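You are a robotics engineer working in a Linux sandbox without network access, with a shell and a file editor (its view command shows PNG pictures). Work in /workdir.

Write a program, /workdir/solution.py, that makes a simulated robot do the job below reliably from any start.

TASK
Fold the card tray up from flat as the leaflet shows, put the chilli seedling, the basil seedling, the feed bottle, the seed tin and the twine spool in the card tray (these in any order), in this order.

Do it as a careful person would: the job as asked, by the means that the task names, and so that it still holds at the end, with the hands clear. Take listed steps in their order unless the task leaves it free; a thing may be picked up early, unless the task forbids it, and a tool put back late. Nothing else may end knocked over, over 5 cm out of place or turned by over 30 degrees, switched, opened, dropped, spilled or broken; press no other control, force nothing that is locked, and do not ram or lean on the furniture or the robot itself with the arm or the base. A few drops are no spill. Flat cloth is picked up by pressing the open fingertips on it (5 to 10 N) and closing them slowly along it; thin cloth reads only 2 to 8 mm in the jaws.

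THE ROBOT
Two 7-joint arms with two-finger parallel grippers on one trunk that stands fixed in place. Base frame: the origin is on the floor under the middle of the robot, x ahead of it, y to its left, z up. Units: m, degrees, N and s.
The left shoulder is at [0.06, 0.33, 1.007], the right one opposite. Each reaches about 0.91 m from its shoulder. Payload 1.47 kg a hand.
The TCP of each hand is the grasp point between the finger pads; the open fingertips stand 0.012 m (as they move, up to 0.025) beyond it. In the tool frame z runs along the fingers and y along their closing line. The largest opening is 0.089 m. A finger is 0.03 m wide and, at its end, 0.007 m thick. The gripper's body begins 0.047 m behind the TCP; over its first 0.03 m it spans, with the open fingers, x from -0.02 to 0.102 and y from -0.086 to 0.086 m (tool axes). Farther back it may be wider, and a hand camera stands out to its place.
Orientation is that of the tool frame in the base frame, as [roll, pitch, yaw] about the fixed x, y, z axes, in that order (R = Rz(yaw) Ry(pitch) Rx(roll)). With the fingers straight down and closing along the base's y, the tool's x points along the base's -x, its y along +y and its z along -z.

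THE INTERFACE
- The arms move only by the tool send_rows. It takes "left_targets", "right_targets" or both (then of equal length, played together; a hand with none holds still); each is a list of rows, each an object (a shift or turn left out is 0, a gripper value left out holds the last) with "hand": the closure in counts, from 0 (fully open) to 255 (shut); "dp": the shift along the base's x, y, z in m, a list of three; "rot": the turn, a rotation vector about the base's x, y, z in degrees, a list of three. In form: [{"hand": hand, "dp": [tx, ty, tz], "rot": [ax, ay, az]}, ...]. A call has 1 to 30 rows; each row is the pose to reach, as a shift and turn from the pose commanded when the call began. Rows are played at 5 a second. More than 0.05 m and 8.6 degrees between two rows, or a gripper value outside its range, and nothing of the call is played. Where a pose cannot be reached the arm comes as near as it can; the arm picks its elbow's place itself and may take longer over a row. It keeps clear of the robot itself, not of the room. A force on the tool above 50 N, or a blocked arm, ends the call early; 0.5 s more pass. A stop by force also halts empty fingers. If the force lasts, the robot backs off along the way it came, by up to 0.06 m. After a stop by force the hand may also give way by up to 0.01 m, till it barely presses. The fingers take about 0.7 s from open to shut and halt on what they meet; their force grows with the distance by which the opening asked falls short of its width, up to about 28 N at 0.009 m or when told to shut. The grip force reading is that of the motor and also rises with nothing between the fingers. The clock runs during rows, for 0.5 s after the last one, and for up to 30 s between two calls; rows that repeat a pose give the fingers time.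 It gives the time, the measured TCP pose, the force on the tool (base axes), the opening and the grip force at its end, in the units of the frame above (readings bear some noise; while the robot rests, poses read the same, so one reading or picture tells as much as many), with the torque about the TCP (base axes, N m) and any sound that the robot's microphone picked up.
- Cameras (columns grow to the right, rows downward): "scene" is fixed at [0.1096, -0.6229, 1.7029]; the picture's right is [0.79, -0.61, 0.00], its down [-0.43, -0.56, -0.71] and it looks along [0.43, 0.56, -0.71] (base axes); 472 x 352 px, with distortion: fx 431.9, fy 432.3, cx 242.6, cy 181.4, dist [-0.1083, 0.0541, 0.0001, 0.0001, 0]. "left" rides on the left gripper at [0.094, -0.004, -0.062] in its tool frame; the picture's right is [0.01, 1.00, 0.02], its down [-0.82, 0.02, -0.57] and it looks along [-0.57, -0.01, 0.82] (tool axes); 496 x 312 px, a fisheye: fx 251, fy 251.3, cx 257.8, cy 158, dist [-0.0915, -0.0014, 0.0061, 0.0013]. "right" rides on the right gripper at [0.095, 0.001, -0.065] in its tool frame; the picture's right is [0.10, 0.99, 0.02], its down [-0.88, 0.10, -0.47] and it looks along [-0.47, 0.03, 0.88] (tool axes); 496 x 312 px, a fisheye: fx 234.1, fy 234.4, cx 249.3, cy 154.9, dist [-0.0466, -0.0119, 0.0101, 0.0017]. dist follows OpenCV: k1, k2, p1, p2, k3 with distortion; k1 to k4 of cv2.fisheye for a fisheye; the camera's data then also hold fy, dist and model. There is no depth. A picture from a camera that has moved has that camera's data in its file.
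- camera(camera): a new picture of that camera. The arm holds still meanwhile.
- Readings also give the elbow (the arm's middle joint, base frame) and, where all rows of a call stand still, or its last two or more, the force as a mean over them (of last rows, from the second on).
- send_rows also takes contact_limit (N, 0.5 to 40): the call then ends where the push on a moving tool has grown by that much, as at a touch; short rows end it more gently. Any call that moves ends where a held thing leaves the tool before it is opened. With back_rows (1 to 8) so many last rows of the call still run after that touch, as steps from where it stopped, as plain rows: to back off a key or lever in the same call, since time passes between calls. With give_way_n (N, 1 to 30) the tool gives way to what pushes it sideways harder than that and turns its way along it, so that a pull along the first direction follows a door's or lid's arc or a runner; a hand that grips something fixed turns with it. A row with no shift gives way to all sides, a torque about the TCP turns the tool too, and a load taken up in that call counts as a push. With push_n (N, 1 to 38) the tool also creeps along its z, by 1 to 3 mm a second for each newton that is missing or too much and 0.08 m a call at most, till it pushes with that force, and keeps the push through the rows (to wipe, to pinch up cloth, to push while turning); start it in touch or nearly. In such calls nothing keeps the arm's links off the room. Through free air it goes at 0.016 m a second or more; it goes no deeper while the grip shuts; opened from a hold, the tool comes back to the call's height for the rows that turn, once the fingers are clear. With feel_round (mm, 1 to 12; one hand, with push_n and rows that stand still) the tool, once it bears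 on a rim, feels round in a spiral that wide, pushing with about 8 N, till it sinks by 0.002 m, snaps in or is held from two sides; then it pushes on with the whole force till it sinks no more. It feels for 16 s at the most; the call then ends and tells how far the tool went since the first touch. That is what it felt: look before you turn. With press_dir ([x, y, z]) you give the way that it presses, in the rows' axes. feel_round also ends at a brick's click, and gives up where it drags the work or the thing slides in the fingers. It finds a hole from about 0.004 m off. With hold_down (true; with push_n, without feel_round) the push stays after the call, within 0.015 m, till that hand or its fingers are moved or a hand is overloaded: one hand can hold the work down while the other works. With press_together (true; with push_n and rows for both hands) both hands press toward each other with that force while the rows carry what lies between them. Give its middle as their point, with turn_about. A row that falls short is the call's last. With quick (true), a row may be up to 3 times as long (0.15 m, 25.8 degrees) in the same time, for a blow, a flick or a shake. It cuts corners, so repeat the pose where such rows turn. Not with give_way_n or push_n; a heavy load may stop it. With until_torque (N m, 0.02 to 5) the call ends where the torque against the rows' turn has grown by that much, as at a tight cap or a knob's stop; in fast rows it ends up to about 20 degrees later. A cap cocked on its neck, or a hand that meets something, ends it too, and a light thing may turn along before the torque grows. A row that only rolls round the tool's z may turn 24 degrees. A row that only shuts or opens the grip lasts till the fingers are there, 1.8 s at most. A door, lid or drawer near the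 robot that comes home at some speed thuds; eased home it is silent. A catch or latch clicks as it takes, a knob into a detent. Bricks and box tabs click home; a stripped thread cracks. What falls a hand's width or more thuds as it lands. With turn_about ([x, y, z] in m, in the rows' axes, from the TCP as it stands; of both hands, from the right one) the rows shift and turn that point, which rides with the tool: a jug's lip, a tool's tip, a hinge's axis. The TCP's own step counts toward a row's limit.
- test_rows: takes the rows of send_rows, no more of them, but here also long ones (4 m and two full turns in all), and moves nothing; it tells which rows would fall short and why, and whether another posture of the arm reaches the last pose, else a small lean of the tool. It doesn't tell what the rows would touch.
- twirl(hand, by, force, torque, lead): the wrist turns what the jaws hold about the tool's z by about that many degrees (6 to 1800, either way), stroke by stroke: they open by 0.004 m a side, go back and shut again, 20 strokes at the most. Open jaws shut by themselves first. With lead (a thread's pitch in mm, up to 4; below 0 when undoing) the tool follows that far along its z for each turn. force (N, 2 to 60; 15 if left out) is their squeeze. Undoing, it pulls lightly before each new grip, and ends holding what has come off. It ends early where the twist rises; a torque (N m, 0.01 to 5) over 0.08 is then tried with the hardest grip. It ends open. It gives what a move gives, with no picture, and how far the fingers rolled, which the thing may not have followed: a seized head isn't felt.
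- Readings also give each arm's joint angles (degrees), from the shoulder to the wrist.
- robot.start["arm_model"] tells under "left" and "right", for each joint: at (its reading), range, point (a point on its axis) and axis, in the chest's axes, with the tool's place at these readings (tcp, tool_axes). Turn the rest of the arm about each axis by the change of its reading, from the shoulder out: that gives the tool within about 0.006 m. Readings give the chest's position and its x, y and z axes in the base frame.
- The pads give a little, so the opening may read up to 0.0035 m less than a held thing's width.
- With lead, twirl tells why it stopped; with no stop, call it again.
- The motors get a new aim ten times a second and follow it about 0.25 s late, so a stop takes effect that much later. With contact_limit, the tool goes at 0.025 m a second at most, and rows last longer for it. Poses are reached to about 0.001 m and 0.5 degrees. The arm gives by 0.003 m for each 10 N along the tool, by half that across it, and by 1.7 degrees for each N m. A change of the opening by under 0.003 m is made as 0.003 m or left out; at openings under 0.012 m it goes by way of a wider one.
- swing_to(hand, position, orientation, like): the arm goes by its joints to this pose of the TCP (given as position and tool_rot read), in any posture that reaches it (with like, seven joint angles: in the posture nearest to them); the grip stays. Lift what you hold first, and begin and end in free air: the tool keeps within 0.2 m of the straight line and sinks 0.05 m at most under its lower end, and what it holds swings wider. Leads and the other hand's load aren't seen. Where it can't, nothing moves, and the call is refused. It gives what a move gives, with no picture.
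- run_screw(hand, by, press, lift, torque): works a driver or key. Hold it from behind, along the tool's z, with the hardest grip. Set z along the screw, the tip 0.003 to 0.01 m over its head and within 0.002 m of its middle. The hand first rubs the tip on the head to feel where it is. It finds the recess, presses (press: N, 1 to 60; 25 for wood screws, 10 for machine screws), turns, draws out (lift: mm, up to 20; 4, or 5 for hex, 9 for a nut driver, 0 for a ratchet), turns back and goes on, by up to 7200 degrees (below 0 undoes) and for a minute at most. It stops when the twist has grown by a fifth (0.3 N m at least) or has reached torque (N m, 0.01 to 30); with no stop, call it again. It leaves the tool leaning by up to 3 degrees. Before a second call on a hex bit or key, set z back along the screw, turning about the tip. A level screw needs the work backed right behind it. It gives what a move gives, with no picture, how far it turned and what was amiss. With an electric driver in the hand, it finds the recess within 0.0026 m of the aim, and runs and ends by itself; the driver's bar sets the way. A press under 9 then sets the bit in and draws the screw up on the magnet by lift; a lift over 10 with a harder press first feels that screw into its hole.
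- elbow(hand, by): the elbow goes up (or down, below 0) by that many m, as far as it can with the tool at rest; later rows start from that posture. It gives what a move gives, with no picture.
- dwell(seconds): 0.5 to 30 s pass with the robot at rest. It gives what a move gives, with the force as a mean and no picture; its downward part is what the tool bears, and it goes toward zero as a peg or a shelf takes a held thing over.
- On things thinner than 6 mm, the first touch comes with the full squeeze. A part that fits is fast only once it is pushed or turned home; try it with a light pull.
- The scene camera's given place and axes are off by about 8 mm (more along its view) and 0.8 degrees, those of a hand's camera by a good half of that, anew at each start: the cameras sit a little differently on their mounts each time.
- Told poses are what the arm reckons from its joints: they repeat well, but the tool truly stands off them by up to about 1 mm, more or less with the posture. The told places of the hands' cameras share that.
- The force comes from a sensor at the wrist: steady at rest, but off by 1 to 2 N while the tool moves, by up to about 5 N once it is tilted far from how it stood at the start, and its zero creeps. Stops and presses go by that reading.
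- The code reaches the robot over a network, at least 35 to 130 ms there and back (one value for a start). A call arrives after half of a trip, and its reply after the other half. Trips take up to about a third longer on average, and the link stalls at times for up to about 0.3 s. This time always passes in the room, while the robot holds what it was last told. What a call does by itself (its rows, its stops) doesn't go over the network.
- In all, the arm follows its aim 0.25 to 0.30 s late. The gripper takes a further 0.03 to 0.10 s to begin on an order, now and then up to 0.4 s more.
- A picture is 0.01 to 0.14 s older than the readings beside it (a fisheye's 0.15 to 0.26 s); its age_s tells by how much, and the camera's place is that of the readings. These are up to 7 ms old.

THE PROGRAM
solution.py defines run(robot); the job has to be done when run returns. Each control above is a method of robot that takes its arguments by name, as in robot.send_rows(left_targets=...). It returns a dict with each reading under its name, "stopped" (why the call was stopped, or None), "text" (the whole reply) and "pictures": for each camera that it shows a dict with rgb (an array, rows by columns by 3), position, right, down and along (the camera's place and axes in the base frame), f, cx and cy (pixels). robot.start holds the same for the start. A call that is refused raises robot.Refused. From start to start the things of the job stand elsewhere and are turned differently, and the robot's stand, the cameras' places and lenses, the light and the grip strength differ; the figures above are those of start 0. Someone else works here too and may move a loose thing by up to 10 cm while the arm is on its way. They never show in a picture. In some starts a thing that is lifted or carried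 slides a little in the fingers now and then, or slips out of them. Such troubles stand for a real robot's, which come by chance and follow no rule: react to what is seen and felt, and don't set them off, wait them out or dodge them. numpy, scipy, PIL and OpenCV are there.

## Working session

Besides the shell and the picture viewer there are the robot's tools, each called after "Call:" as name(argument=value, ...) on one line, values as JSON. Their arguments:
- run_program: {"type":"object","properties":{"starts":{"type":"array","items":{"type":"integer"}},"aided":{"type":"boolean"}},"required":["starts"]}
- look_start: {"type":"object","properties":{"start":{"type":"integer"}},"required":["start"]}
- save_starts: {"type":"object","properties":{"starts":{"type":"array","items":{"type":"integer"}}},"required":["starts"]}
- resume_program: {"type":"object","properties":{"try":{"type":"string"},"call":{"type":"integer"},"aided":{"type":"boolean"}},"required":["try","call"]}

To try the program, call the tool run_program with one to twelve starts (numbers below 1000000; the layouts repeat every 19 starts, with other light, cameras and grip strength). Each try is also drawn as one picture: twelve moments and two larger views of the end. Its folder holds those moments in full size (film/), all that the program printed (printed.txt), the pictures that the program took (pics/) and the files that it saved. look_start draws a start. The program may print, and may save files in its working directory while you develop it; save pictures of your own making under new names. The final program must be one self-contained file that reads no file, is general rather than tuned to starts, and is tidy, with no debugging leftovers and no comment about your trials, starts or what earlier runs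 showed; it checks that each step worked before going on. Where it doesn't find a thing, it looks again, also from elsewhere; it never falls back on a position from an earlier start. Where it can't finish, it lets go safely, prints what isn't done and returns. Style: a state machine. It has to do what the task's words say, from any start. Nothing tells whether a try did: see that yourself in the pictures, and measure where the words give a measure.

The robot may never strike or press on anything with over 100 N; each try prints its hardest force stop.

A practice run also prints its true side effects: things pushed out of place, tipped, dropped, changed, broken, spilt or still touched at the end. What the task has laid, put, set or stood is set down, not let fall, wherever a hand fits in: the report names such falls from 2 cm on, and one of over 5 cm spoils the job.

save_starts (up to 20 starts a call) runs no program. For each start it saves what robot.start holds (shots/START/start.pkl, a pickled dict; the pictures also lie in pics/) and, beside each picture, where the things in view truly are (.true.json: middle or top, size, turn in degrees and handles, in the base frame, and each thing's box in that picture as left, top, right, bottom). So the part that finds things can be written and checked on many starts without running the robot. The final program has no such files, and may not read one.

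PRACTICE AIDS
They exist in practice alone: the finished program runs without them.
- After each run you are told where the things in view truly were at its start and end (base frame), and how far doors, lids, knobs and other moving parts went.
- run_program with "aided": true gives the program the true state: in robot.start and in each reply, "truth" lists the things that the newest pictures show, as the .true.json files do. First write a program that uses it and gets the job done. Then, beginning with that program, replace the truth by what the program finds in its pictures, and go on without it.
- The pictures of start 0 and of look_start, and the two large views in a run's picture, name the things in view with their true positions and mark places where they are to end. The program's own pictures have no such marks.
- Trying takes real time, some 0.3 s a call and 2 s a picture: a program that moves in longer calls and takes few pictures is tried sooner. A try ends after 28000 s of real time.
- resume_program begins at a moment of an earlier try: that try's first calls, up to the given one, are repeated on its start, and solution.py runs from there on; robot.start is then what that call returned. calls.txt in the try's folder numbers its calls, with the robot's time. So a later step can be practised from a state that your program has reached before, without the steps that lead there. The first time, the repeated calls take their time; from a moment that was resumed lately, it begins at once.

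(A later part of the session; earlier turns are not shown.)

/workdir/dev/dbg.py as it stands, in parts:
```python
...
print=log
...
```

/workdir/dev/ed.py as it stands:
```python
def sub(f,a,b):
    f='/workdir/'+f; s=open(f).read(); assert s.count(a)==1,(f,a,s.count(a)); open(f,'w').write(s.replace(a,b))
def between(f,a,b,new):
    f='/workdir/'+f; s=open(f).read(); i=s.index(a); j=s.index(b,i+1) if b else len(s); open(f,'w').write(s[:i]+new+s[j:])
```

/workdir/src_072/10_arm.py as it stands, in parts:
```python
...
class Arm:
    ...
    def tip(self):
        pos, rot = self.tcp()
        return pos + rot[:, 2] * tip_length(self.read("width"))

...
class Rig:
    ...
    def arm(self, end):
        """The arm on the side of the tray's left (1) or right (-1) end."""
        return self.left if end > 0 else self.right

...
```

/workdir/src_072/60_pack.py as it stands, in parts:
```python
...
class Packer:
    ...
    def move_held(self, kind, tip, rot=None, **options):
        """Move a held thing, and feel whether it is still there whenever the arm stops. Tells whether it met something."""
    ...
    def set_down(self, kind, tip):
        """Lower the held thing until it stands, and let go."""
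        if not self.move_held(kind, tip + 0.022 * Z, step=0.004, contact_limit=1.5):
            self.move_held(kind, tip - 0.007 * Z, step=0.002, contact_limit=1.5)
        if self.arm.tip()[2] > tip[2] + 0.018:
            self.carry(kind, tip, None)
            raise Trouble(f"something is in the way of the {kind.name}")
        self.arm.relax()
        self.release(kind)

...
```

View /workdir/v/o.png

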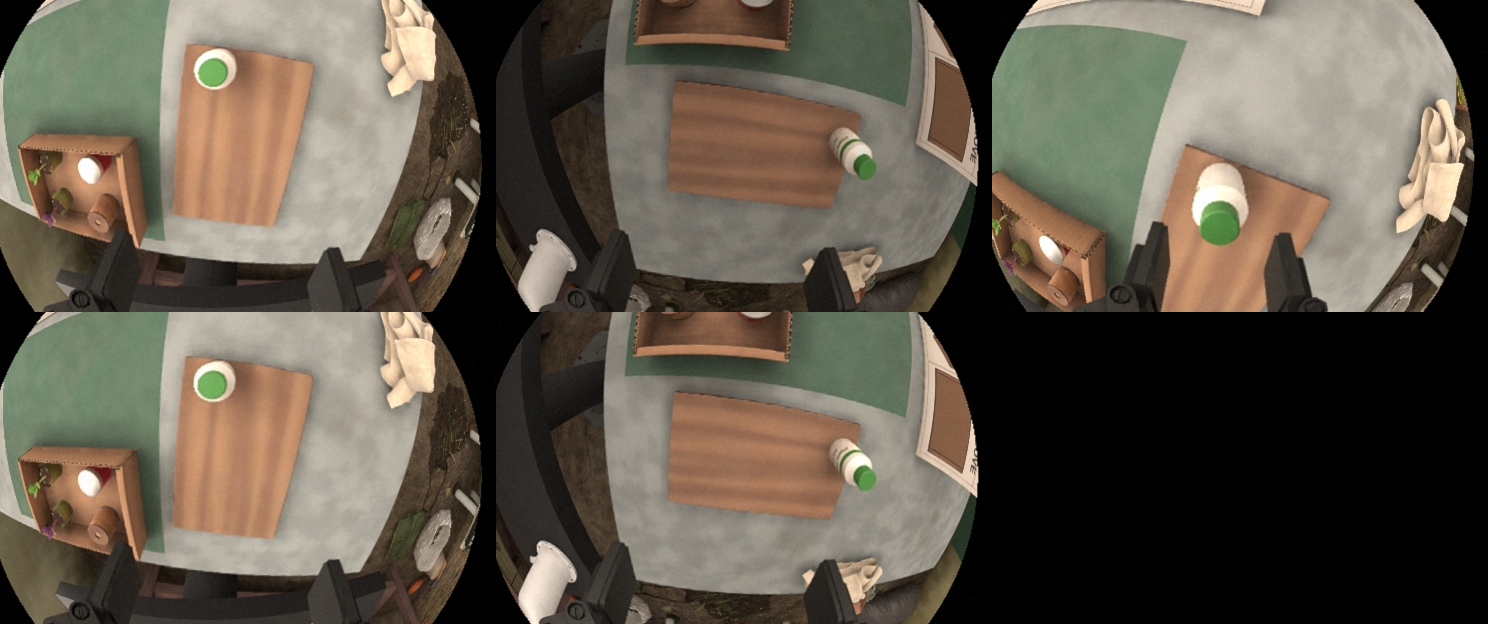

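```bash
cd /workdir/dev && python3 - <<'E'
from ed import *
sub('src/60_pack.py','''        if not self.move_held(kind, tip + 0.022 * Z, step=0.004, contact_limit=1.5):
            self.move_held(kind, tip - 0.007 * Z, step=0.002, contact_limit=1.5)
''','''        touches = self.move_held(kind, tip + 0.022 * Z, step=0.004, contact_limit=1.5)
        while touches < 2 and self.arm.tip()[2] > tip[2] + 0.004:  # one early touch may be the sensor's noise
            touches += 2 - self.move_held(kind, tip - 0.007 * Z, step=0.002, contact_limit=1.5)
''')
sub('src/60_pack.py','''        touches = self.move_held(kind, tip + 0.022 * Z, step=0.004, contact_limit=1.5)
        while touches < 2 and self.arm.tip()[2] > tip[2] + 0.004:  # one early touch may be the sensor's noise
            touches += 2 - self.move_held(kind, tip - 0.007 * Z, step=0.002, contact_limit=1.5)
''','''        touched = self.move_held(kind, tip + 0.022 * Z, step=0.004, contact_limit=1.5)
        for _ in range(1 if touched else 2):  # a single early touch may be the sensor's noise
            if self.arm.tip()[2] > tip[2] + 0.004:
                self.move_held(kind, tip - 0.007 * Z, step=0.002, contact_limit=1.5)
''')
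E
cd .. && dev/mk dev/j.py; python3 -c "print([1900*(k+1)+l for k,l in enumerate([12,13,14,15,16,17,18,0,1,2,3,4])])"
```

```text
[1912, 3813, 5714, 7615, 9516, 11417, 13318, 15200, 17101, 19002, 20903, 22804]
```

Call:
run_program(starts=[1912,3813,5714,7615,9516,11417,13318,15200,17101,19002,20903,22804])

```text
start 1912: the program ran to its end; ended at 1189 s after 636 calls; force stops 0; side effects: none; picture: runs/073_start1912/film.png
truly, at the start (base frame, m): card tray middle [0.4, 0.183, 0.737], turned -86.0 degrees; chilli seedling middle [0.399, -0.122, 0.781], turned -23.0 degrees; card tray inside top [0.404, 0.183, 0.738], turned -86.0 degrees; basil seedling middle [0.451, -0.193, 0.781], turned -72.0 degrees; feed bottle middle [0.555, -0.071, 0.784], turned 19.0 degrees; seed tin middle [0.484, -0.112, 0.763], turned 102.0 degrees; twine spool middle [0.531, -0.174, 0.767], turned 93.0 degrees; parts board middle [0.487, -0.138, 0.74], turned -77.0 degrees; card tray right inner wall middle [0.413, -0.022, 0.737], turned to 0.0 degrees (shut 90.0, open 0.0); card tray right wall top middle [0.411, 0.007, 0.737], turned to 0.0 degrees (shut 90.0, open 0.0); card tray right outer wall middle [0.409, 0.038, 0.737], turned to 0.0 degrees (shut 90.0, open 0.0); card tray back wall middle [0.491, 0.189, 0.737], turned to 0.0 degrees (shut 90.0, open 0.0); card tray right back ear middle [0.499, 0.045, 0.737], turned to 0.0 degrees (shut 90.0, open 0.0); card tray front wall middle [0.309, 0.177, 0.737], turned to 0.0 degrees (shut 90.0, open 0.0); card tray left outer wall middle [0.391, 0.329, 0.737], turned to 0.0 degrees (shut 90.0, open 0.0); card tray right front ear middle [0.319, 0.034, 0.737], turned to 0.0 degrees (shut 90.0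, open 0.0)
truly, at the end (base frame, m): card tray middle [0.433, 0.111, 0.737], turned -87.0 degrees; chilli seedling middle [0.461, 0.172, 0.776], turned -20.0 degrees; card tray inside top [0.437, 0.111, 0.738], turned -87.0 degrees; basil seedling middle [0.398, 0.168, 0.776], turned -70.0 degrees; feed bottle middle [0.434, 0.113, 0.778], turned 111.0 degrees; seed tin middle [0.468, 0.054, 0.758], turned 104.0 degrees; twine spool middle [0.404, 0.05, 0.761], turned 84.0 degrees; parts board middle [0.487, -0.138, 0.74], turned -77.0 degrees; card tray right wall top middle [0.439, -0.004, 0.791], turned to 88.5 degrees (shut 90.0, open 0.0); card tray right outer wall middle [0.439, -0.007, 0.764], turned to 89.5 degrees (shut 90.0, open 0.0); card tray right inner wall middle [0.439, 0.0, 0.765], turned to 90.8 degrees (shut 90.0, open 0.0); card tray left wall top middle [0.427, 0.227, 0.791], turned to 86.7 degrees (shut 90.0, open 0.0); card tray left outer wall middle [0.427, 0.23, 0.764], turned to 89.5 degrees (shut 90.0, open 0.0); card tray left inner wall middle [0.427, 0.223, 0.765], turned to 92.5 degrees (shut 90.0, open 0.0); seed cloth middle [0.702, -0.318, 0.76], its own corners [[0.602, -0.309, 0.749], [0.679, -0.33, 0.736], [0.796, -0.326, 0.736], [0.691, -0.279, 0.774]], 14% lying open; card tray front wall middle [0.368, 0.108, 0.764], turned to 89.4 degrees (shut 90.0, open 0.0)
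truly, parts that move: card tray right inner wall turns from 90 (shut) to 0 (open) degrees: 0 at the start, -4.2 to 109.5 on the way, 90.8 at the end; card tray right wall top turns from 90 (shut) to 0 (open) degrees: 0 at the start, 0 to 98.7 on the way, 88.5 at the end; card tray right outer wall turns from 90 (shut) to 0 (open) degrees: 0 at the start, 0 to 90.4 on the way, 89.5 at the end; card tray back wall turns from 90 (shut) to 0 (open) degrees: 0 at the start, 0 to 158.7 on the way, 89.4 at the end; card tray right back ear turns from 90 (shut) to 0 (open) degrees: 0 at the start, -71.2 to 168.6 on the way, 89.6 at the end; card tray front wall turns from 90 (shut) to 0 (open) degrees: 0 at the start, 0 to 159.8 on the way, 89.4 at the end; card tray left outer wall turns from 90 (shut) to 0 (open) degrees: 0 at the start, 0 to 90.4 on the way, 89.5 at the end; card tray right front ear turns from 90 (shut) to 0 (open) degrees: 0 at the start, -74.7 to 172 on the way, 89.6 at the end

start 3813: the program ran to its end; ended at 1612 s after 836 calls; force stops 0; side effects: none; picture: runs/073_start3813/film.png
truly, at the start (base frame, m): card tray middle [0.363, 0.24, 0.74], turned -112.0 degrees; chilli seedling middle [0.363, -0.068, 0.783], turned 40.0 degrees; card tray inside top [0.367, 0.238, 0.742], turned -112.0 degrees; basil seedling middle [0.4, -0.149, 0.783], turned 53.0 degrees; feed bottle middle [0.537, -0.066, 0.785], turned -114.0 degrees; seed tin middle [0.442, -0.082, 0.767], turned 41.0 degrees; twine spool middle [0.495, -0.152, 0.77], turned -29.0 degrees; card tray back wall middle [0.454, 0.203, 0.74], turned to 0.0 degrees (shut 90.0, open 0.0); parts board middle [0.448, -0.109, 0.743], turned -88.0 degrees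; card tray front wall middle [0.273, 0.278, 0.74], turned to 0.0 degrees (shut 90.0, open 0.0); card tray left outer wall middle [0.418, 0.372, 0.74], turned to 0.0 degrees (shut 90.0, open 0.0); card tray left back ear middle [0.507, 0.335, 0.74], turned to 0.0 degrees (shut 90.0, open 0.0); card tray right back ear middle [0.398, 0.072, 0.74], turned to 0.0 degrees (shut 90.0, open 0.0); card tray right outer wall middle [0.309, 0.108, 0.74], turned to 0.0 degrees (shut 90.0, open 0.0); card tray right inner wall middle [0.285, 0.051, 0.74], turned to 0.0 degrees (shut 90.0, open 0.0); card tray left wall top middle [0.43, 0.401, 0.74], turned to 0.0 degrees (shut 90.0, open 0.0)
truly, at the end (base frame, m): card tray middle [0.42, 0.132, 0.74], turned -91.0 degrees; chilli seedling middle [0.456, 0.187, 0.778], turned -41.0 degrees; card tray inside top [0.425, 0.132, 0.742], turned -91.0 degrees; basil seedling middle [0.384, 0.187, 0.778], turned 42.0 degrees; feed bottle middle [0.42, 0.136, 0.78], turned -32.0 degrees; seed tin middle [0.456, 0.076, 0.762], turned 90.0 degrees; twine spool middle [0.381, 0.079, 0.765], turned -31.0 degrees; parts board middle [0.448, -0.109, 0.743], turned -88.0 degrees; card tray left wall top middle [0.423, 0.243, 0.796], turned to 86.0 degrees (shut 90.0, open 0.0); card tray right wall top middle [0.418, 0.02, 0.796], turned to 89.8 degrees (shut 90.0, open 0.0); card tray left outer wall middle [0.423, 0.246, 0.768], turned to 89.5 degrees (shut 90.0, open 0.0); card tray right outer wall middle [0.418, 0.017, 0.768], turned to 89.5 degrees (shut 90.0, open 0.0); card tray left inner wall middle [0.423, 0.239, 0.769], turned to 93.2 degrees (shut 90.0, open 0.0); seed cloth middle [0.645, -0.301, 0.763], its own corners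 [[0.544, -0.288, 0.753], [0.62, -0.312, 0.74], [0.738, -0.313, 0.74], [0.635, -0.262, 0.777]], 14% lying open; card tray right inner wall middle [0.418, 0.024, 0.769], turned to 89.5 degrees (shut 90.0, open 0.0); card tray front wall middle [0.35, 0.133, 0.768], turned to 89.4 degrees (shut 90.0, open 0.0)
truly, parts that move: card tray back wall turns from 90 (shut) to 0 (open) degrees: 0 at the start, 0 to 159.5 on the way, 89.4 at the end; card tray front wall turns from 90 (shut) to 0 (open) degrees: 0 at the start, 0 to 160.1 on the way, 89.4 at the end; card tray left outer wall turns from 90 (shut) to 0 (open) degrees: 0 at the start, 0 to 89.9 on the way, 89.5 at the end; card tray left back ear turns from 90 (shut) to 0 (open) degrees: 0 at the start, -73.5 to 172 on the way, 89.6 at the end; card tray right back ear turns from 90 (shut) to 0 (open) degrees: 0 at the start, -73.5 to 170.1 on the way, 89.6 at the end; card tray right outer wall turns from 90 (shut) to 0 (open) degrees: 0 at the start, 0 to 90.5 on the way, 89.5 at the end; card tray right inner wall turns from 90 (shut) to 0 (open) degrees: 0 at the start, -3.9 to 109.2 on the way, 89.5 at the end; card tray left wall top turns from 90 (shut) to 0 (open) degrees: 0 at the start, 0 to 98.5 on the way, 86 at the end

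start 5714: the program ran to its end; ended at 1326 s after 723 calls; force stops 0; side effects: order feed is still touched; picture: runs/073_start5714/film.png
truly, at the start (base frame, m): card tray middle [0.404, 0.235, 0.74], turned -103.0 degrees; chilli seedling middle [0.385, -0.088, 0.787], turned -43.0 degrees; card tray inside top [0.408, 0.234, 0.742], turned -103.0 degrees; basil seedling middle [0.441, -0.162, 0.787], turned -120.0 degrees; feed bottle middle [0.536, -0.095, 0.786], turned 169.0 degrees; seed tin middle [0.472, -0.077, 0.767], turned -9.0 degrees; twine spool middle [0.522, -0.168, 0.77], turned -56.0 degrees; card tray back wall middle [0.493, 0.215, 0.74], turned to 0.0 degrees (shut 90.0, open 0.0); card tray left back ear middle [0.521, 0.352, 0.74], turned to 0.0 degrees (shut 90.0, open 0.0); card tray left outer wall middle [0.435, 0.373, 0.74], turned to 0.0 degrees (shut 90.0, open 0.0); card tray left wall top middle [0.441, 0.402, 0.74], turned to 0.0 degrees (shut 90.0, open 0.0); card tray front wall middle [0.316, 0.255, 0.74], turned to 0.0 degrees (shut 90.0, open 0.0); parts board middle [0.467, -0.125, 0.743], turned -91.0 degrees; card tray right back ear middle [0.461, 0.08, 0.74], turned to 0.0 degrees (shut 90.0, open 0.0); card tray left inner wall middle [0.448, 0.431, 0.74], turned to 0.0 degrees (shut 90.0, open 0.0); card tray right outer wall middle [0.374, 0.097, 0.74], turned to 0.0 degrees (shut 90.0, open 0.0)
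truly, at the end (base frame, m): card tray middle [0.434, 0.118, 0.74], turned -93.0 degrees; chilli seedling middle [0.465, 0.171, 0.782], turned -37.0 degrees; card tray inside top [0.438, 0.118, 0.742], turned -93.0 degrees; basil seedling middle [0.405, 0.174, 0.782], turned -113.0 degrees; feed bottle middle [0.419, -0.218, 0.93], turned 78.0 degrees; seed tin middle [0.46, 0.063, 0.762], turned -12.0 degrees; twine spool middle [0.4, 0.066, 0.765], turned -89.0 degrees; parts board middle [0.467, -0.125, 0.743], turned -91.0 degrees; card tray right wall top middle [0.428, 0.007, 0.794], turned to 88.4 degrees (shut 90.0, open 0.0); card tray left wall top middle [0.439, 0.229, 0.794], turned to 86.6 degrees (shut 90.0, open 0.0); card tray right outer wall middle [0.428, 0.004, 0.767], turned to 89.5 degrees (shut 90.0, open 0.0); card tray right inner wall middle [0.428, 0.011, 0.768], turned to 90.8 degrees (shut 90.0, open 0.0); card tray left outer wall middle [0.44, 0.233, 0.767], turned to 89.5 degrees (shut 90.0, open 0.0); card tray left inner wall middle [0.439, 0.226, 0.768], turned to 92.6 degrees (shut 90.0, open 0.0); seed cloth middle [0.636, -0.338, 0.763], its own corners [[0.537, -0.318, 0.753], [0.611, -0.347, 0.74], [0.728, -0.356, 0.74], [0.629, -0.298, 0.777]], 14% lying open; card tray back wall middle [0.498, 0.115, 0.767], turned to 89.4 degrees (shut 90.0, open 0.0)
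truly, parts that move: card tray back wall turns from 90 (shut) to 0 (open) degrees: 0 at the start, 0 to 159 on the way, 89.4 at the end; card tray left back ear turns from 90 (shut) to 0 (open) degrees: 0 at the start, -72.6 to 172 on the way, 89.6 at the end; card tray left outer wall turns from 90 (shut) to 0 (open) degrees: 0 at the start, 0 to 89.9 on the way, 89.5 at the end; card tray left wall top turns from 90 (shut) to 0 (open) degrees: 0 at the start, -0.1 to 98.5 on the way, 86.6 at the end; card tray front wall turns from 90 (shut) to 0 (open) degrees: 0 at the start, 0 to 159.6 on the way, 89.4 at the end; card tray right back ear turns from 90 (shut) to 0 (open) degrees: 0 at the start, -72.6 to 170.5 on the way, 89.6 at the end; card tray left inner wall turns from 90 (shut) to 0 (open) degrees: 0 at the start, -5.1 to 109.9 on the way, 92.6 at the end; card tray right outer wall turns from 90 (shut) to 0 (open) degrees: 0 at the start, 0 to 90.5 on the way, 89.5 at the end

start 7615: the program ran to its end; ended at 1223 s after 667 calls; force stops 0; side effects: none; picture: runs/073_start7615/film.png
truly, at the start (base frame, m): card tray middle [0.555, 0.192, 0.74], turned -114.0 degrees; chilli seedling middle [0.434, -0.116, 0.782], turned 19.0 degrees; card tray inside top [0.559, 0.19, 0.741], turned -114.0 degrees; basil seedling middle [0.478, -0.186, 0.782], turned -71.0 degrees; feed bottle middle [0.568, -0.1, 0.783], turned 58.0 degrees; seed tin middle [0.515, -0.099, 0.766], turned -48.0 degrees; twine spool middle [0.539, -0.162, 0.769], turned -153.0 degrees; card tray right front ear middle [0.412, 0.112, 0.74], turned to 0.0 degrees (shut 90.0, open 0.0); card tray front wall middle [0.464, 0.232, 0.74], turned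 to 0.0 degrees (shut 90.0, open 0.0); parts board middle [0.501, -0.139, 0.742], turned -86.0 degrees; card tray right outer wall middle [0.502, 0.073, 0.74], turned to 0.0 degrees (shut 90.0, open 0.0); card tray right wall top middle [0.489, 0.045, 0.74], turned to 0.0 degrees (shut 90.0, open 0.0); card tray right inner wall middle [0.477, 0.018, 0.74], turned to 0.0 degrees (shut 90.0, open 0.0); card tray right back ear middle [0.591, 0.032, 0.74], turned to 0.0 degrees (shut 90.0, open 0.0); card tray left front ear middle [0.518, 0.351, 0.74], turned to 0.0 degrees (shut 90.0, open 0.0); card tray back wall middle [0.646, 0.151, 0.74], turned to 0.0 degrees (shut 90.0, open 0.0)
truly, at the end (base frame, m): card tray middle [0.484, 0.122, 0.74], turned -105.0 degrees; chilli seedling middle [0.533, 0.158, 0.777], turned 19.0 degrees; card tray inside top [0.489, 0.121, 0.741], turned -105.0 degrees; basil seedling middle [0.457, 0.178, 0.777], turned -85.0 degrees; feed bottle middle [0.485, 0.124, 0.778], turned 133.0 degrees; seed tin middle [0.511, 0.068, 0.761], turned -16.0 degrees; twine spool middle [0.435, 0.086, 0.764], turned 173.0 degrees; parts board middle [0.501, -0.139, 0.742], turned -86.0 degrees; card tray right wall top middle [0.459, 0.027, 0.794], turned to 87.4 degrees (shut 90.0, open 0.0); card tray right outer wall middle [0.458, 0.023, 0.767], turned to 89.5 degrees (shut 90.0, open 0.0); card tray right inner wall middle [0.46, 0.03, 0.768], turned to 91.9 degrees (shut 90.0, open 0.0); card tray left wall top middle [0.51, 0.218, 0.794], turned to 87.7 degrees (shut 90.0, open 0.0); card tray left outer wall middle [0.511, 0.221, 0.767], turned to 89.5 degrees (shut 90.0, open 0.0); card tray left inner wall middle [0.509, 0.214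, 0.768], turned to 91.5 degrees (shut 90.0, open 0.0); seed cloth middle [0.63, -0.407, 0.762], its own corners [[0.539, -0.362, 0.752], [0.603, -0.409, 0.739], [0.715, -0.448, 0.739], [0.633, -0.366, 0.776]], 14% lying open; card tray front wall middle [0.414, 0.141, 0.767], turned to 89.4 degrees (shut 90.0, open 0.0)
truly, parts that move: card tray right front ear turns from 90 (shut) to 0 (open) degrees: 0 at the start, -74.4 to 171.1 on the way, 89.6 at the end; card tray front wall turns from 90 (shut) to 0 (open) degrees: 0 at the start, 0 to 159.7 on the way, 89.4 at the end; card tray right outer wall turns from 90 (shut) to 0 (open) degrees: 0 at the start, 0 to 90.5 on the way, 89.5 at the end; card tray right wall top turns from 90 (shut) to 0 (open) degrees: 0 at the start, 0 to 99.7 on the way, 87.4 at the end; card tray right inner wall turns from 90 (shut) to 0 (open) degrees: 0 at the start, -2.2 to 109.3 on the way, 91.9 at the end; card tray right back ear turns from 90 (shut) to 0 (open) degrees: 0 at the start, -71.6 to 167.1 on the way, 89.6 at the end; card tray left front ear turns from 90 (shut) to 0 (open) degrees: 0 at the start, -74.4 to 172 on the way, 89.6 at the end; card tray back wall turns from 90 (shut) to 0 (open) degrees: 0 at the start, 0 to 158.8 on the way, 89.4 at the end

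start 9516: the program ran to its end; ended at 1259 s after 661 calls; force stops 0; side effects: none; picture: runs/073_start9516/film.png
truly, at the start (base frame, m): card tray middle [0.466, 0.203, 0.731], turned -103.0 degrees; chilli seedling middle [0.361, -0.097, 0.773], turned -74.0 degrees; card tray inside top [0.47, 0.202, 0.733], turned -103.0 degrees; basil seedling middle [0.378, -0.192, 0.773], turned -31.0 degrees; feed bottle middle [0.517, -0.126, 0.775], turned -171.0 degrees; seed tin middle [0.433, -0.112, 0.757], turned -39.0 degrees; twine spool middle [0.466, -0.192, 0.762], turned 137.0 degrees; card tray right outer wall middle [0.437, 0.079, 0.731], turned to 0.0 degrees (shut 90.0, open 0.0); card tray front wall middle [0.376, 0.224, 0.731], turned to 0.0 degrees (shut 90.0, open 0.0); card tray right front ear middle [0.348, 0.102, 0.731], turned to 0.0 degrees (shut 90.0, open 0.0); card tray right wall top middle [0.43, 0.048, 0.731], turned to 0.0 degrees (shut 90.0, open 0.0); card tray back wall middle [0.557, 0.181, 0.731], turned to 0.0 degrees (shut 90.0, open 0.0); parts board middle [0.432, -0.151, 0.734], turned -98.0 degrees; card tray right back ear middle [0.526, 0.06, 0.731], turned to 0.0 degrees (shut 90.0, open 0.0); card tray right inner wall middle [0.423, 0.018, 0.731], turned to 0.0 degrees (shut 90.0, open 0.0); card tray left outer wall middle [0.495, 0.327, 0.731], turned to 0.0 degrees (shut 90.0, open 0.0)
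truly, at the end (base frame, m): card tray middle [0.434, 0.089, 0.731], turned -103.0 degrees; chilli seedling middle [0.412, 0.142, 0.768], turned -88.0 degrees; card tray inside top [0.438, 0.088, 0.733], turned -103.0 degrees; basil seedling middle [0.475, 0.128, 0.768], turned -70.0 degrees; feed bottle middle [0.434, 0.091, 0.77], turned -94.0 degrees; seed tin middle [0.456, 0.036, 0.752], turned -34.0 degrees; twine spool middle [0.391, 0.051, 0.757], turned 124.0 degrees; parts board middle [0.432, -0.151, 0.734], turned -98.0 degrees; card tray right wall top middle [0.412, -0.005, 0.787], turned to 88.1 degrees (shut 90.0, open 0.0); card tray right outer wall middle [0.411, -0.008, 0.76], turned to 89.5 degrees (shut 90.0, open 0.0); card tray right inner wall middle [0.413, -0.001, 0.76], turned to 91.2 degrees (shut 90.0, open 0.0); seed cloth middle [0.603, -0.394, 0.754], its own corners [[0.508, -0.359, 0.744], [0.577, -0.399, 0.731], [0.692, -0.426, 0.731], [0.602, -0.353, 0.768]], 14% lying open; card tray left wall top middle [0.456, 0.182, 0.787], turned to 88.7 degrees (shut 90.0, open 0.0); card tray left outer wall middle [0.457, 0.186, 0.76], turned to 89.5 degrees (shut 90.0, open 0.0); card tray back wall middle [0.497, 0.074, 0.759], turned to 89.4 degrees (shut 90.0, open 0.0); card tray left inner wall middle [0.455, 0.179, 0.76], turned to 90.5 degrees (shut 90.0, open 0.0)
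truly, parts that move: card tray right outer wall turns from 90 (shut) to 0 (open) degrees: 0 at the start, 0 to 90.4 on the way, 89.5 at the end; card tray front wall turns from 90 (shut) to 0 (open) degrees: 0 at the start, 0 to 159.6 on the way, 89.4 at the end; card tray right front ear turns from 90 (shut) to 0 (open) degrees: 0 at the start, -73.9 to 171.5 on the way, 89.6 at the end; card tray right wall top turns from 90 (shut) to 0 (open) degrees: 0 at the start, 0 to 99.1 on the way, 88.1 at the end; card tray back wall turns from 90 (shut) to 0 (open) degrees: 0 at the start, 0 to 159.4 on the way, 89.4 at the end; card tray right back ear turns from 90 (shut) to 0 (open) degrees: 0 at the start, -73 to 166.4 on the way, 89.6 at the end; card tray right inner wall turns from 90 (shut) to 0 (open) degrees: 0 at the start, -3.7 to 109 on the way, 91.2 at the end; card tray left outer wall turns from 90 (shut) to 0 (open) degrees: 0 at the start, 0 to 89.9 on the way, 89.5 at the end

start 11417: the program ran to its end; ended at 1288 s after 680 calls; force stops 0; side effects: none; picture: runs/073_start11417/film.png
truly, at the start (base frame, m): card tray middle [0.577, 0.19, 0.738], turned -74.0 degrees; chilli seedling middle [0.51, -0.128, 0.783], turned -158.0 degrees; card tray inside top [0.581, 0.191, 0.74], turned -74.0 degrees; basil seedling middle [0.564, -0.2, 0.783], turned 11.0 degrees; feed bottle middle [0.688, -0.089, 0.781], turned -15.0 degrees; seed tin middle [0.588, -0.119, 0.765], turned 14.0 degrees; twine spool middle [0.647, -0.173, 0.767], turned 157.0 degrees; card tray front wall middle [0.48, 0.163, 0.738], turned to 0.0 degrees (shut 90.0, open 0.0); card tray left front ear middle [0.441, 0.305, 0.738], turned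 to 0.0 degrees (shut 90.0, open 0.0); card tray left outer wall middle [0.537, 0.33, 0.738], turned to 0.0 degrees (shut 90.0, open 0.0); card tray right front ear middle [0.522, 0.021, 0.738], turned to 0.0 degrees (shut 90.0, open 0.0); card tray left wall top middle [0.528, 0.359, 0.738], turned to 0.0 degrees (shut 90.0, open 0.0); card tray left inner wall middle [0.52, 0.388, 0.738], turned to 0.0 degrees (shut 90.0, open 0.0); card tray right outer wall middle [0.617, 0.05, 0.738], turned to 0.0 degrees (shut 90.0, open 0.0); card tray back wall middle [0.673, 0.218, 0.738], turned to 0.0 degrees (shut 90.0, open 0.0); card tray right wall top middle [0.625, 0.021, 0.738], turned to 0.0 degrees (shut 90.0, open 0.0)
truly, at the end (base frame, m): card tray middle [0.475, 0.066, 0.738], turned -75.0 degrees; chilli seedling middle [0.498, 0.134, 0.778], turned -158.0 degrees; card tray inside top [0.48, 0.067, 0.74], turned -75.0 degrees; basil seedling middle [0.421, 0.112, 0.778], turned 26.0 degrees; feed bottle middle [0.475, 0.069, 0.777], turned 90.0 degrees; seed tin middle [0.529, 0.021, 0.761], turned 29.0 degrees; twine spool middle [0.452, 0.0, 0.763], turned -166.0 degrees; card tray right wall top middle [0.506, -0.045, 0.792], turned to 87.9 degrees (shut 90.0, open 0.0); card tray right outer wall middle [0.506, -0.048, 0.765], turned to 89.5 degrees (shut 90.0, open 0.0); card tray right inner wall middle [0.505, -0.041, 0.766], turned to 91.4 degrees (shut 90.0, open 0.0); parts board middle [0.604, -0.147, 0.74], turned -80.0 degrees; card tray front wall middle [0.404, 0.047, 0.765], turned to 89.4 degrees (shut 90.0, open 0.0); card tray left wall top middle [0.445, 0.178, 0.792], turned to 88.1 degrees (shut 90.0, open 0.0); card tray left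 outer wall middle [0.444, 0.181, 0.765], turned to 89.5 degrees (shut 90.0, open 0.0); card tray left inner wall middle [0.446, 0.174, 0.766], turned to 91.2 degrees (shut 90.0, open 0.0); card tray back wall middle [0.546, 0.086, 0.765], turned to 89.4 degrees (shut 90.0, open 0.0)
truly, parts that move: card tray front wall turns from 90 (shut) to 0 (open) degrees: 0 at the start, 0 to 159.8 on the way, 89.4 at the end; card tray left front ear turns from 90 (shut) to 0 (open) degrees: 0 at the start, -74.7 to 172 on the way, 89.6 at the end; card tray left outer wall turns from 90 (shut) to 0 (open) degrees: 0 at the start, 0 to 89.9 on the way, 89.5 at the end; card tray right front ear turns from 90 (shut) to 0 (open) degrees: 0 at the start, -74.7 to 170.5 on the way, 89.6 at the end; card tray left wall top turns from 90 (shut) to 0 (open) degrees: 0 at the start, 0 to 98.3 on the way, 88.1 at the end; card tray left inner wall turns from 90 (shut) to 0 (open) degrees: 0 at the start, -4 to 109.5 on the way, 91.2 at the end; card tray right outer wall turns from 90 (shut) to 0 (open) degrees: 0 at the start, 0 to 89.9 on the way, 89.5 at the end; card tray back wall turns from 90 (shut) to 0 (open) degrees: 0 at the start, 0 to 159.4 on the way, 89.4 at the end

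start 13318: the program ran to its end; ended at 1300 s after 702 calls; force stops 0; side effects: none; picture: runs/073_start13318/film.png
truly, at the start (base frame, m): card tray middle [0.557, 0.212, 0.732], turned -55.0 degrees; chilli seedling middle [0.516, -0.129, 0.775], turned -10.0 degrees; card tray inside top [0.561, 0.215, 0.734], turned -55.0 degrees; basil seedling middle [0.559, -0.211, 0.775], turned 115.0 degrees; feed bottle middle [0.67, -0.111, 0.776], turned 142.0 degrees; seed tin middle [0.597, -0.107, 0.76], turned -67.0 degrees; twine spool middle [0.648, -0.189, 0.763], turned 0.0 degrees; card tray back wall middle [0.636, 0.268, 0.732], turned to 0.0 degrees (shut 90.0, open 0.0); card tray left back ear middle [0.558, 0.375, 0.732], turned to 0.0 degrees (shut 90.0, open 0.0); card tray left outer wall middle [0.479, 0.322, 0.732], turned to 0.0 degrees (shut 90.0, open 0.0); card tray left wall top middle [0.46, 0.348, 0.732], turned to 0.0 degrees (shut 90.0, open 0.0); parts board middle [0.588, -0.152, 0.735], turned -80.0 degrees; card tray right back ear middle [0.712, 0.159, 0.732], turned to 0.0 degrees (shut 90.0, open 0.0); card tray front wall middle [0.479, 0.156, 0.732], turned to 0.0 degrees (shut 90.0, open 0.0); card tray left inner wall middle [0.442, 0.374, 0.732], turned to 0.0 degrees (shut 90.0, open 0.0); card tray right outer wall middle [0.636, 0.102, 0.732], turned to 0.0 degrees (shut 90.0, open 0.0)
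truly, at the end (base frame, m): card tray middle [0.478, 0.076, 0.732], turned -82.0 degrees; chilli seedling middle [0.438, 0.118, 0.77], turned -3.0 degrees; card tray inside top [0.482, 0.077, 0.734], turned -82.0 degrees; basil seedling middle [0.507, 0.128, 0.77], turned 139.0 degrees; feed bottle middle [0.479, 0.079, 0.77], turned -120.0 degrees; seed tin middle [0.52, 0.036, 0.755], turned -44.0 degrees; twine spool middle [0.451, 0.026, 0.758], turned -12.0 degrees; card tray right wall top middle [0.493, -0.026, 0.79], turned to 88.6 degrees (shut 90.0, open 0.0); card tray right outer wall middle [0.493, -0.029, 0.761], turned to 89.5 degrees (shut 90.0, open 0.0); parts board middle [0.588, -0.151, 0.735], turned -80.0 degrees; card tray right inner wall middle [0.492, -0.022, 0.761], turned to 90.6 degrees (shut 90.0, open 0.0); card tray front wall middle [0.411, 0.067, 0.761], turned to 89.4 degrees (shut 90.0, open 0.0); card tray left wall top middle [0.464, 0.178, 0.79], turned to 86.5 degrees (shut 90.0, open 0.0); card tray left outer wall middle [0.464, 0.181, 0.761], turned to 89.5 degrees (shut 90.0, open 0.0); card tray left inner wall middle [0.465, 0.174, 0.762], turned to 92.8 degrees (shut 90.0, open 0.0); card tray back wall middle [0.546, 0.085, 0.761], turned to 89.4 degrees (shut 90.0, open 0.0)
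truly, parts that move: card tray back wall turns from 90 (shut) to 0 (open) degrees: 0 at the start, 0 to 159 on the way, 89.4 at the end; card tray left back ear turns from 90 (shut) to 0 (open) degrees: 0 at the start, -72 to 172 on the way, 89.6 at the end; card tray left outer wall turns from 90 (shut) to 0 (open) degrees: 0 at the start, 0 to 89.9 on the way, 89.5 at the end; card tray left wall top turns from 90 (shut) to 0 (open) degrees: 0 at the start, 0 to 98.6 on the way, 86.5 at the end; card tray right back ear turns from 90 (shut) to 0 (open) degrees: 0 at the start, -72 to 167.6 on the way, 89.6 at the end; card tray front wall turns from 90 (shut) to 0 (open) degrees: 0 at the start, 0 to 159.8 on the way, 89.4 at the end; card tray left inner wall turns from 90 (shut) to 0 (open) degrees: 0 at the start, -4.4 to 107.7 on the way, 92.8 at the end; card tray right outer wall turns from 90 (shut) to 0 (open) degrees: 0 at the start, 0 to 90.4 on the way, 89.5 at the end

start 15200: the program ran to its end; ended at 1312 s after 684 calls; force stops 0; side effects: none; picture: runs/073_start15200/film.png
truly, at the start (base frame, m): card tray middle [0.674, 0.213, 0.742], turned -115.0 degrees; chilli seedling middle [0.533, -0.104, 0.788], turned -71.0 degrees; card tray inside top [0.677, 0.211, 0.743], turned -115.0 degrees; basil seedling middle [0.546, -0.194, 0.788], turned -173.0 degrees; feed bottle middle [0.67, -0.108, 0.787], turned 93.0 degrees; seed tin middle [0.594, -0.126, 0.768], turned -28.0 degrees; twine spool middle [0.62, -0.2, 0.774], turned 152.0 degrees; card tray right front ear middle [0.532, 0.122, 0.742], turned to 0.0 degrees (shut 90.0, open 0.0); card tray front wall middle [0.59, 0.251, 0.742], turned to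 0.0 degrees (shut 90.0, open 0.0); card tray right outer wall middle [0.614, 0.082, 0.742], turned to 0.0 degrees (shut 90.0, open 0.0); card tray right wall top middle [0.601, 0.054, 0.742], turned to 0.0 degrees (shut 90.0, open 0.0); card tray right inner wall middle [0.588, 0.026, 0.742], turned to 0.0 degrees (shut 90.0, open 0.0); card tray left front ear middle [0.65, 0.379, 0.742], turned to 0.0 degrees (shut 90.0, open 0.0); card tray right back ear middle [0.697, 0.046, 0.742], turned to 0.0 degrees (shut 90.0, open 0.0)
truly, at the end (base frame, m): card tray middle [0.556, 0.118, 0.742], turned -105.0 degrees; chilli seedling middle [0.6, 0.163, 0.783], turned -32.0 degrees; card tray inside top [0.56, 0.117, 0.743], turned -105.0 degrees; basil seedling middle [0.541, 0.179, 0.783], turned 172.0 degrees; feed bottle middle [0.557, 0.119, 0.782], turned 168.0 degrees; seed tin middle [0.571, 0.055, 0.764], turned -9.0 degrees; twine spool middle [0.512, 0.073, 0.769], turned 135.0 degrees; parts board middle [0.589, -0.152, 0.744], turned -93.0 degrees; card tray right wall top middle [0.526, 0.009, 0.797], turned to 87.6 degrees (shut 90.0, open 0.0); card tray right outer wall middle [0.525, 0.006, 0.77], turned to 89.5 degrees (shut 90.0, open 0.0); card tray right inner wall middle [0.527, 0.013, 0.77], turned to 91.7 degrees (shut 90.0, open 0.0); card tray left wall top middle [0.586, 0.227, 0.797], turned to 87.7 degrees (shut 90.0, open 0.0); card tray left outer wall middle [0.587, 0.231, 0.77], turned to 89.5 degrees (shut 90.0, open 0.0); card tray left inner wall middle [0.585, 0.224, 0.77], turned to 91.5 degrees (shut 90.0, open 0.0); seed cloth middle [0.708, -0.395, 0.765], its own corners [[0.617, -0.352, 0.754], [0.682, -0.398, 0.741],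 [0.794, -0.435, 0.741], [0.711, -0.354, 0.779]], 14% lying open; card tray front wall middle [0.494, 0.135, 0.77], turned to 89.4 degrees (shut 90.0, open 0.0)
truly, parts that move: card tray right front ear turns from 90 (shut) to 0 (open) degrees: 0 at the start, -71.8 to 171.1 on the way, 89.6 at the end; card tray front wall turns from 90 (shut) to 0 (open) degrees: 0 at the start, 0 to 159 on the way, 89.4 at the end; card tray right outer wall turns from 90 (shut) to 0 (open) degrees: 0 at the start, 0 to 90.4 on the way, 89.5 at the end; card tray right wall top turns from 90 (shut) to 0 (open) degrees: 0 at the start, 0 to 99.1 on the way, 87.6 at the end; card tray right inner wall turns from 90 (shut) to 0 (open) degrees: 0 at the start, -2.1 to 109.6 on the way, 91.7 at the end; card tray left front ear turns from 90 (shut) to 0 (open) degrees: 0 at the start, -71.8 to 172 on the way, 89.6 at the end; card tray right back ear turns from 90 (shut) to 0 (open) degrees: 0 at the start, -71.4 to 165.5 on the way, 89.6 at the end; card tray left outer wall turns from 90 (shut) to 0 (open) degrees: 0 at the start, 0 to 90.4 on the way, 89.5 at the end

start 17101: the program ran to its end; ended at 1515 s after 694 calls; force stops 3, the hardest at 50 N; side effects: none; picture: runs/073_start17101/film.png
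truly, at the start (base frame, m): card tray middle [0.554, 0.18, 0.74], turned -68.0 degrees; chilli seedling middle [0.469, -0.092, 0.785], turned 103.0 degrees; card tray inside top [0.558, 0.182, 0.741], turned -68.0 degrees; basil seedling middle [0.483, -0.175, 0.785], turned 5.0 degrees; feed bottle middle [0.627, -0.139, 0.787], turned -99.0 degrees; seed tin middle [0.551, -0.114, 0.767], turned 89.0 degrees; twine spool middle [0.555, -0.198, 0.772], turned -76.0 degrees; card tray left front ear middle [0.414, 0.272, 0.74], turned to 0.0 degrees (shut 90.0, open 0.0); card tray left outer wall middle [0.505, 0.305, 0.74], turned to 0.0 degrees (shut 90.0, open 0.0); card tray left wall top middle [0.494, 0.332, 0.74], turned to 0.0 degrees (shut 90.0, open 0.0); parts board middle [0.527, -0.145, 0.743], turned -106.0 degrees; card tray left inner wall middle [0.483, 0.359, 0.74], turned to 0.0 degrees (shut 90.0, open 0.0); card tray front wall middle [0.463, 0.144, 0.74], turned to 0.0 degrees (shut 90.0, open 0.0); card tray left back ear middle [0.593, 0.343, 0.74], turned to 0.0 degrees (shut 90.0, open 0.0); card tray back wall middle [0.645, 0.216, 0.74], turned to 0.0 degrees (shut 90.0, open 0.0); card tray right front ear middle [0.514, 0.018, 0.74], turned to 0.0 degrees (shut 90.0, open 0.0)
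truly, at the end (base frame, m): card tray middle [0.564, 0.175, 0.74], turned -99.0 degrees; chilli seedling middle [0.469, -0.092, 0.785], turned 103.0 degrees; card tray inside top [0.569, 0.174, 0.741], turned -99.0 degrees; basil seedling middle [0.483, -0.175, 0.785], turned 5.0 degrees; feed bottle middle [0.627, -0.139, 0.787], turned -99.0 degrees; seed tin middle [0.551, -0.114, 0.767], turned 89.0 degrees; twine spool middle [0.555, -0.198, 0.772], turned -76.0 degrees; parts board middle [0.527, -0.145, 0.743], turned -106.0 degrees; card tray left wall top middle [0.586, 0.317, 0.781], turned to 41.4 degrees (shut 90.0, open 0.0); card tray left inner wall middle [0.582, 0.293, 0.791], turned to 76.6 degrees (shut 90.0, open 0.0); card tray left front ear middle [0.54, 0.284, 0.765], turned to 91.2 degrees (shut 90.0, open 0.0); card tray left outer wall middle [0.583, 0.299, 0.759], turned to 46.7 degrees (shut 90.0, open 0.0); card tray left back ear middle [0.62, 0.272, 0.765], turned to 91.2 degrees (shut 90.0, open 0.0); card tray front wall middle [0.493, 0.186, 0.766], turned to 88.3 degrees (shut 90.0, open 0.0); card tray right wall top middle [0.548, 0.071, 0.792], turned to 88.4 degrees (shut 90.0, open 0.0); seed cloth middle [0.673, -0.396, 0.763], its own corners [[0.581, -0.354, 0.752], [0.646, -0.398, 0.739], [0.759, -0.434, 0.739], [0.675, -0.355, 0.777]], 14% lying open
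truly, parts that move: card tray left front ear turns from 90 (shut) to 0 (open) degrees: 0 at the start, -73.8 to 172 on the way, 91.2 at the end; card tray left outer wall turns from 90 (shut) to 0 (open) degrees: 0 at the start, 0 to 90.7 on the way, 46.7 at the end; card tray left wall top turns from 90 (shut) to 0 (open) degrees: 0 at the start, -1.4 to 98.8 on the way, 41.4 at the end; card tray left inner wall turns from 90 (shut) to 0 (open) degrees: 0 at the start, -3.6 to 132.2 on the way, 76.6 at the end; card tray front wall turns from 90 (shut) to 0 (open) degrees: 0 at the start, 0 to 159.4 on the way, 88.3 at the end; card tray left back ear turns from 90 (shut) to 0 (open) degrees: 0 at the start, -70.6 to 172 on the way, 91.2 at the end; card tray back wall turns from 90 (shut) to 0 (open) degrees: 0 at the start, 0 to 158.4 on the way, 88.8 at the end; card tray right front ear turns from 90 (shut) to 0 (open) degrees: 0 at the start, -73.8 to 171.3 on the way, 89.6 at the end

start 19002: the program ran to its end; ended at 1400 s after 750 calls; force stops 0; side effects: none; picture: runs/073_start19002/film.png
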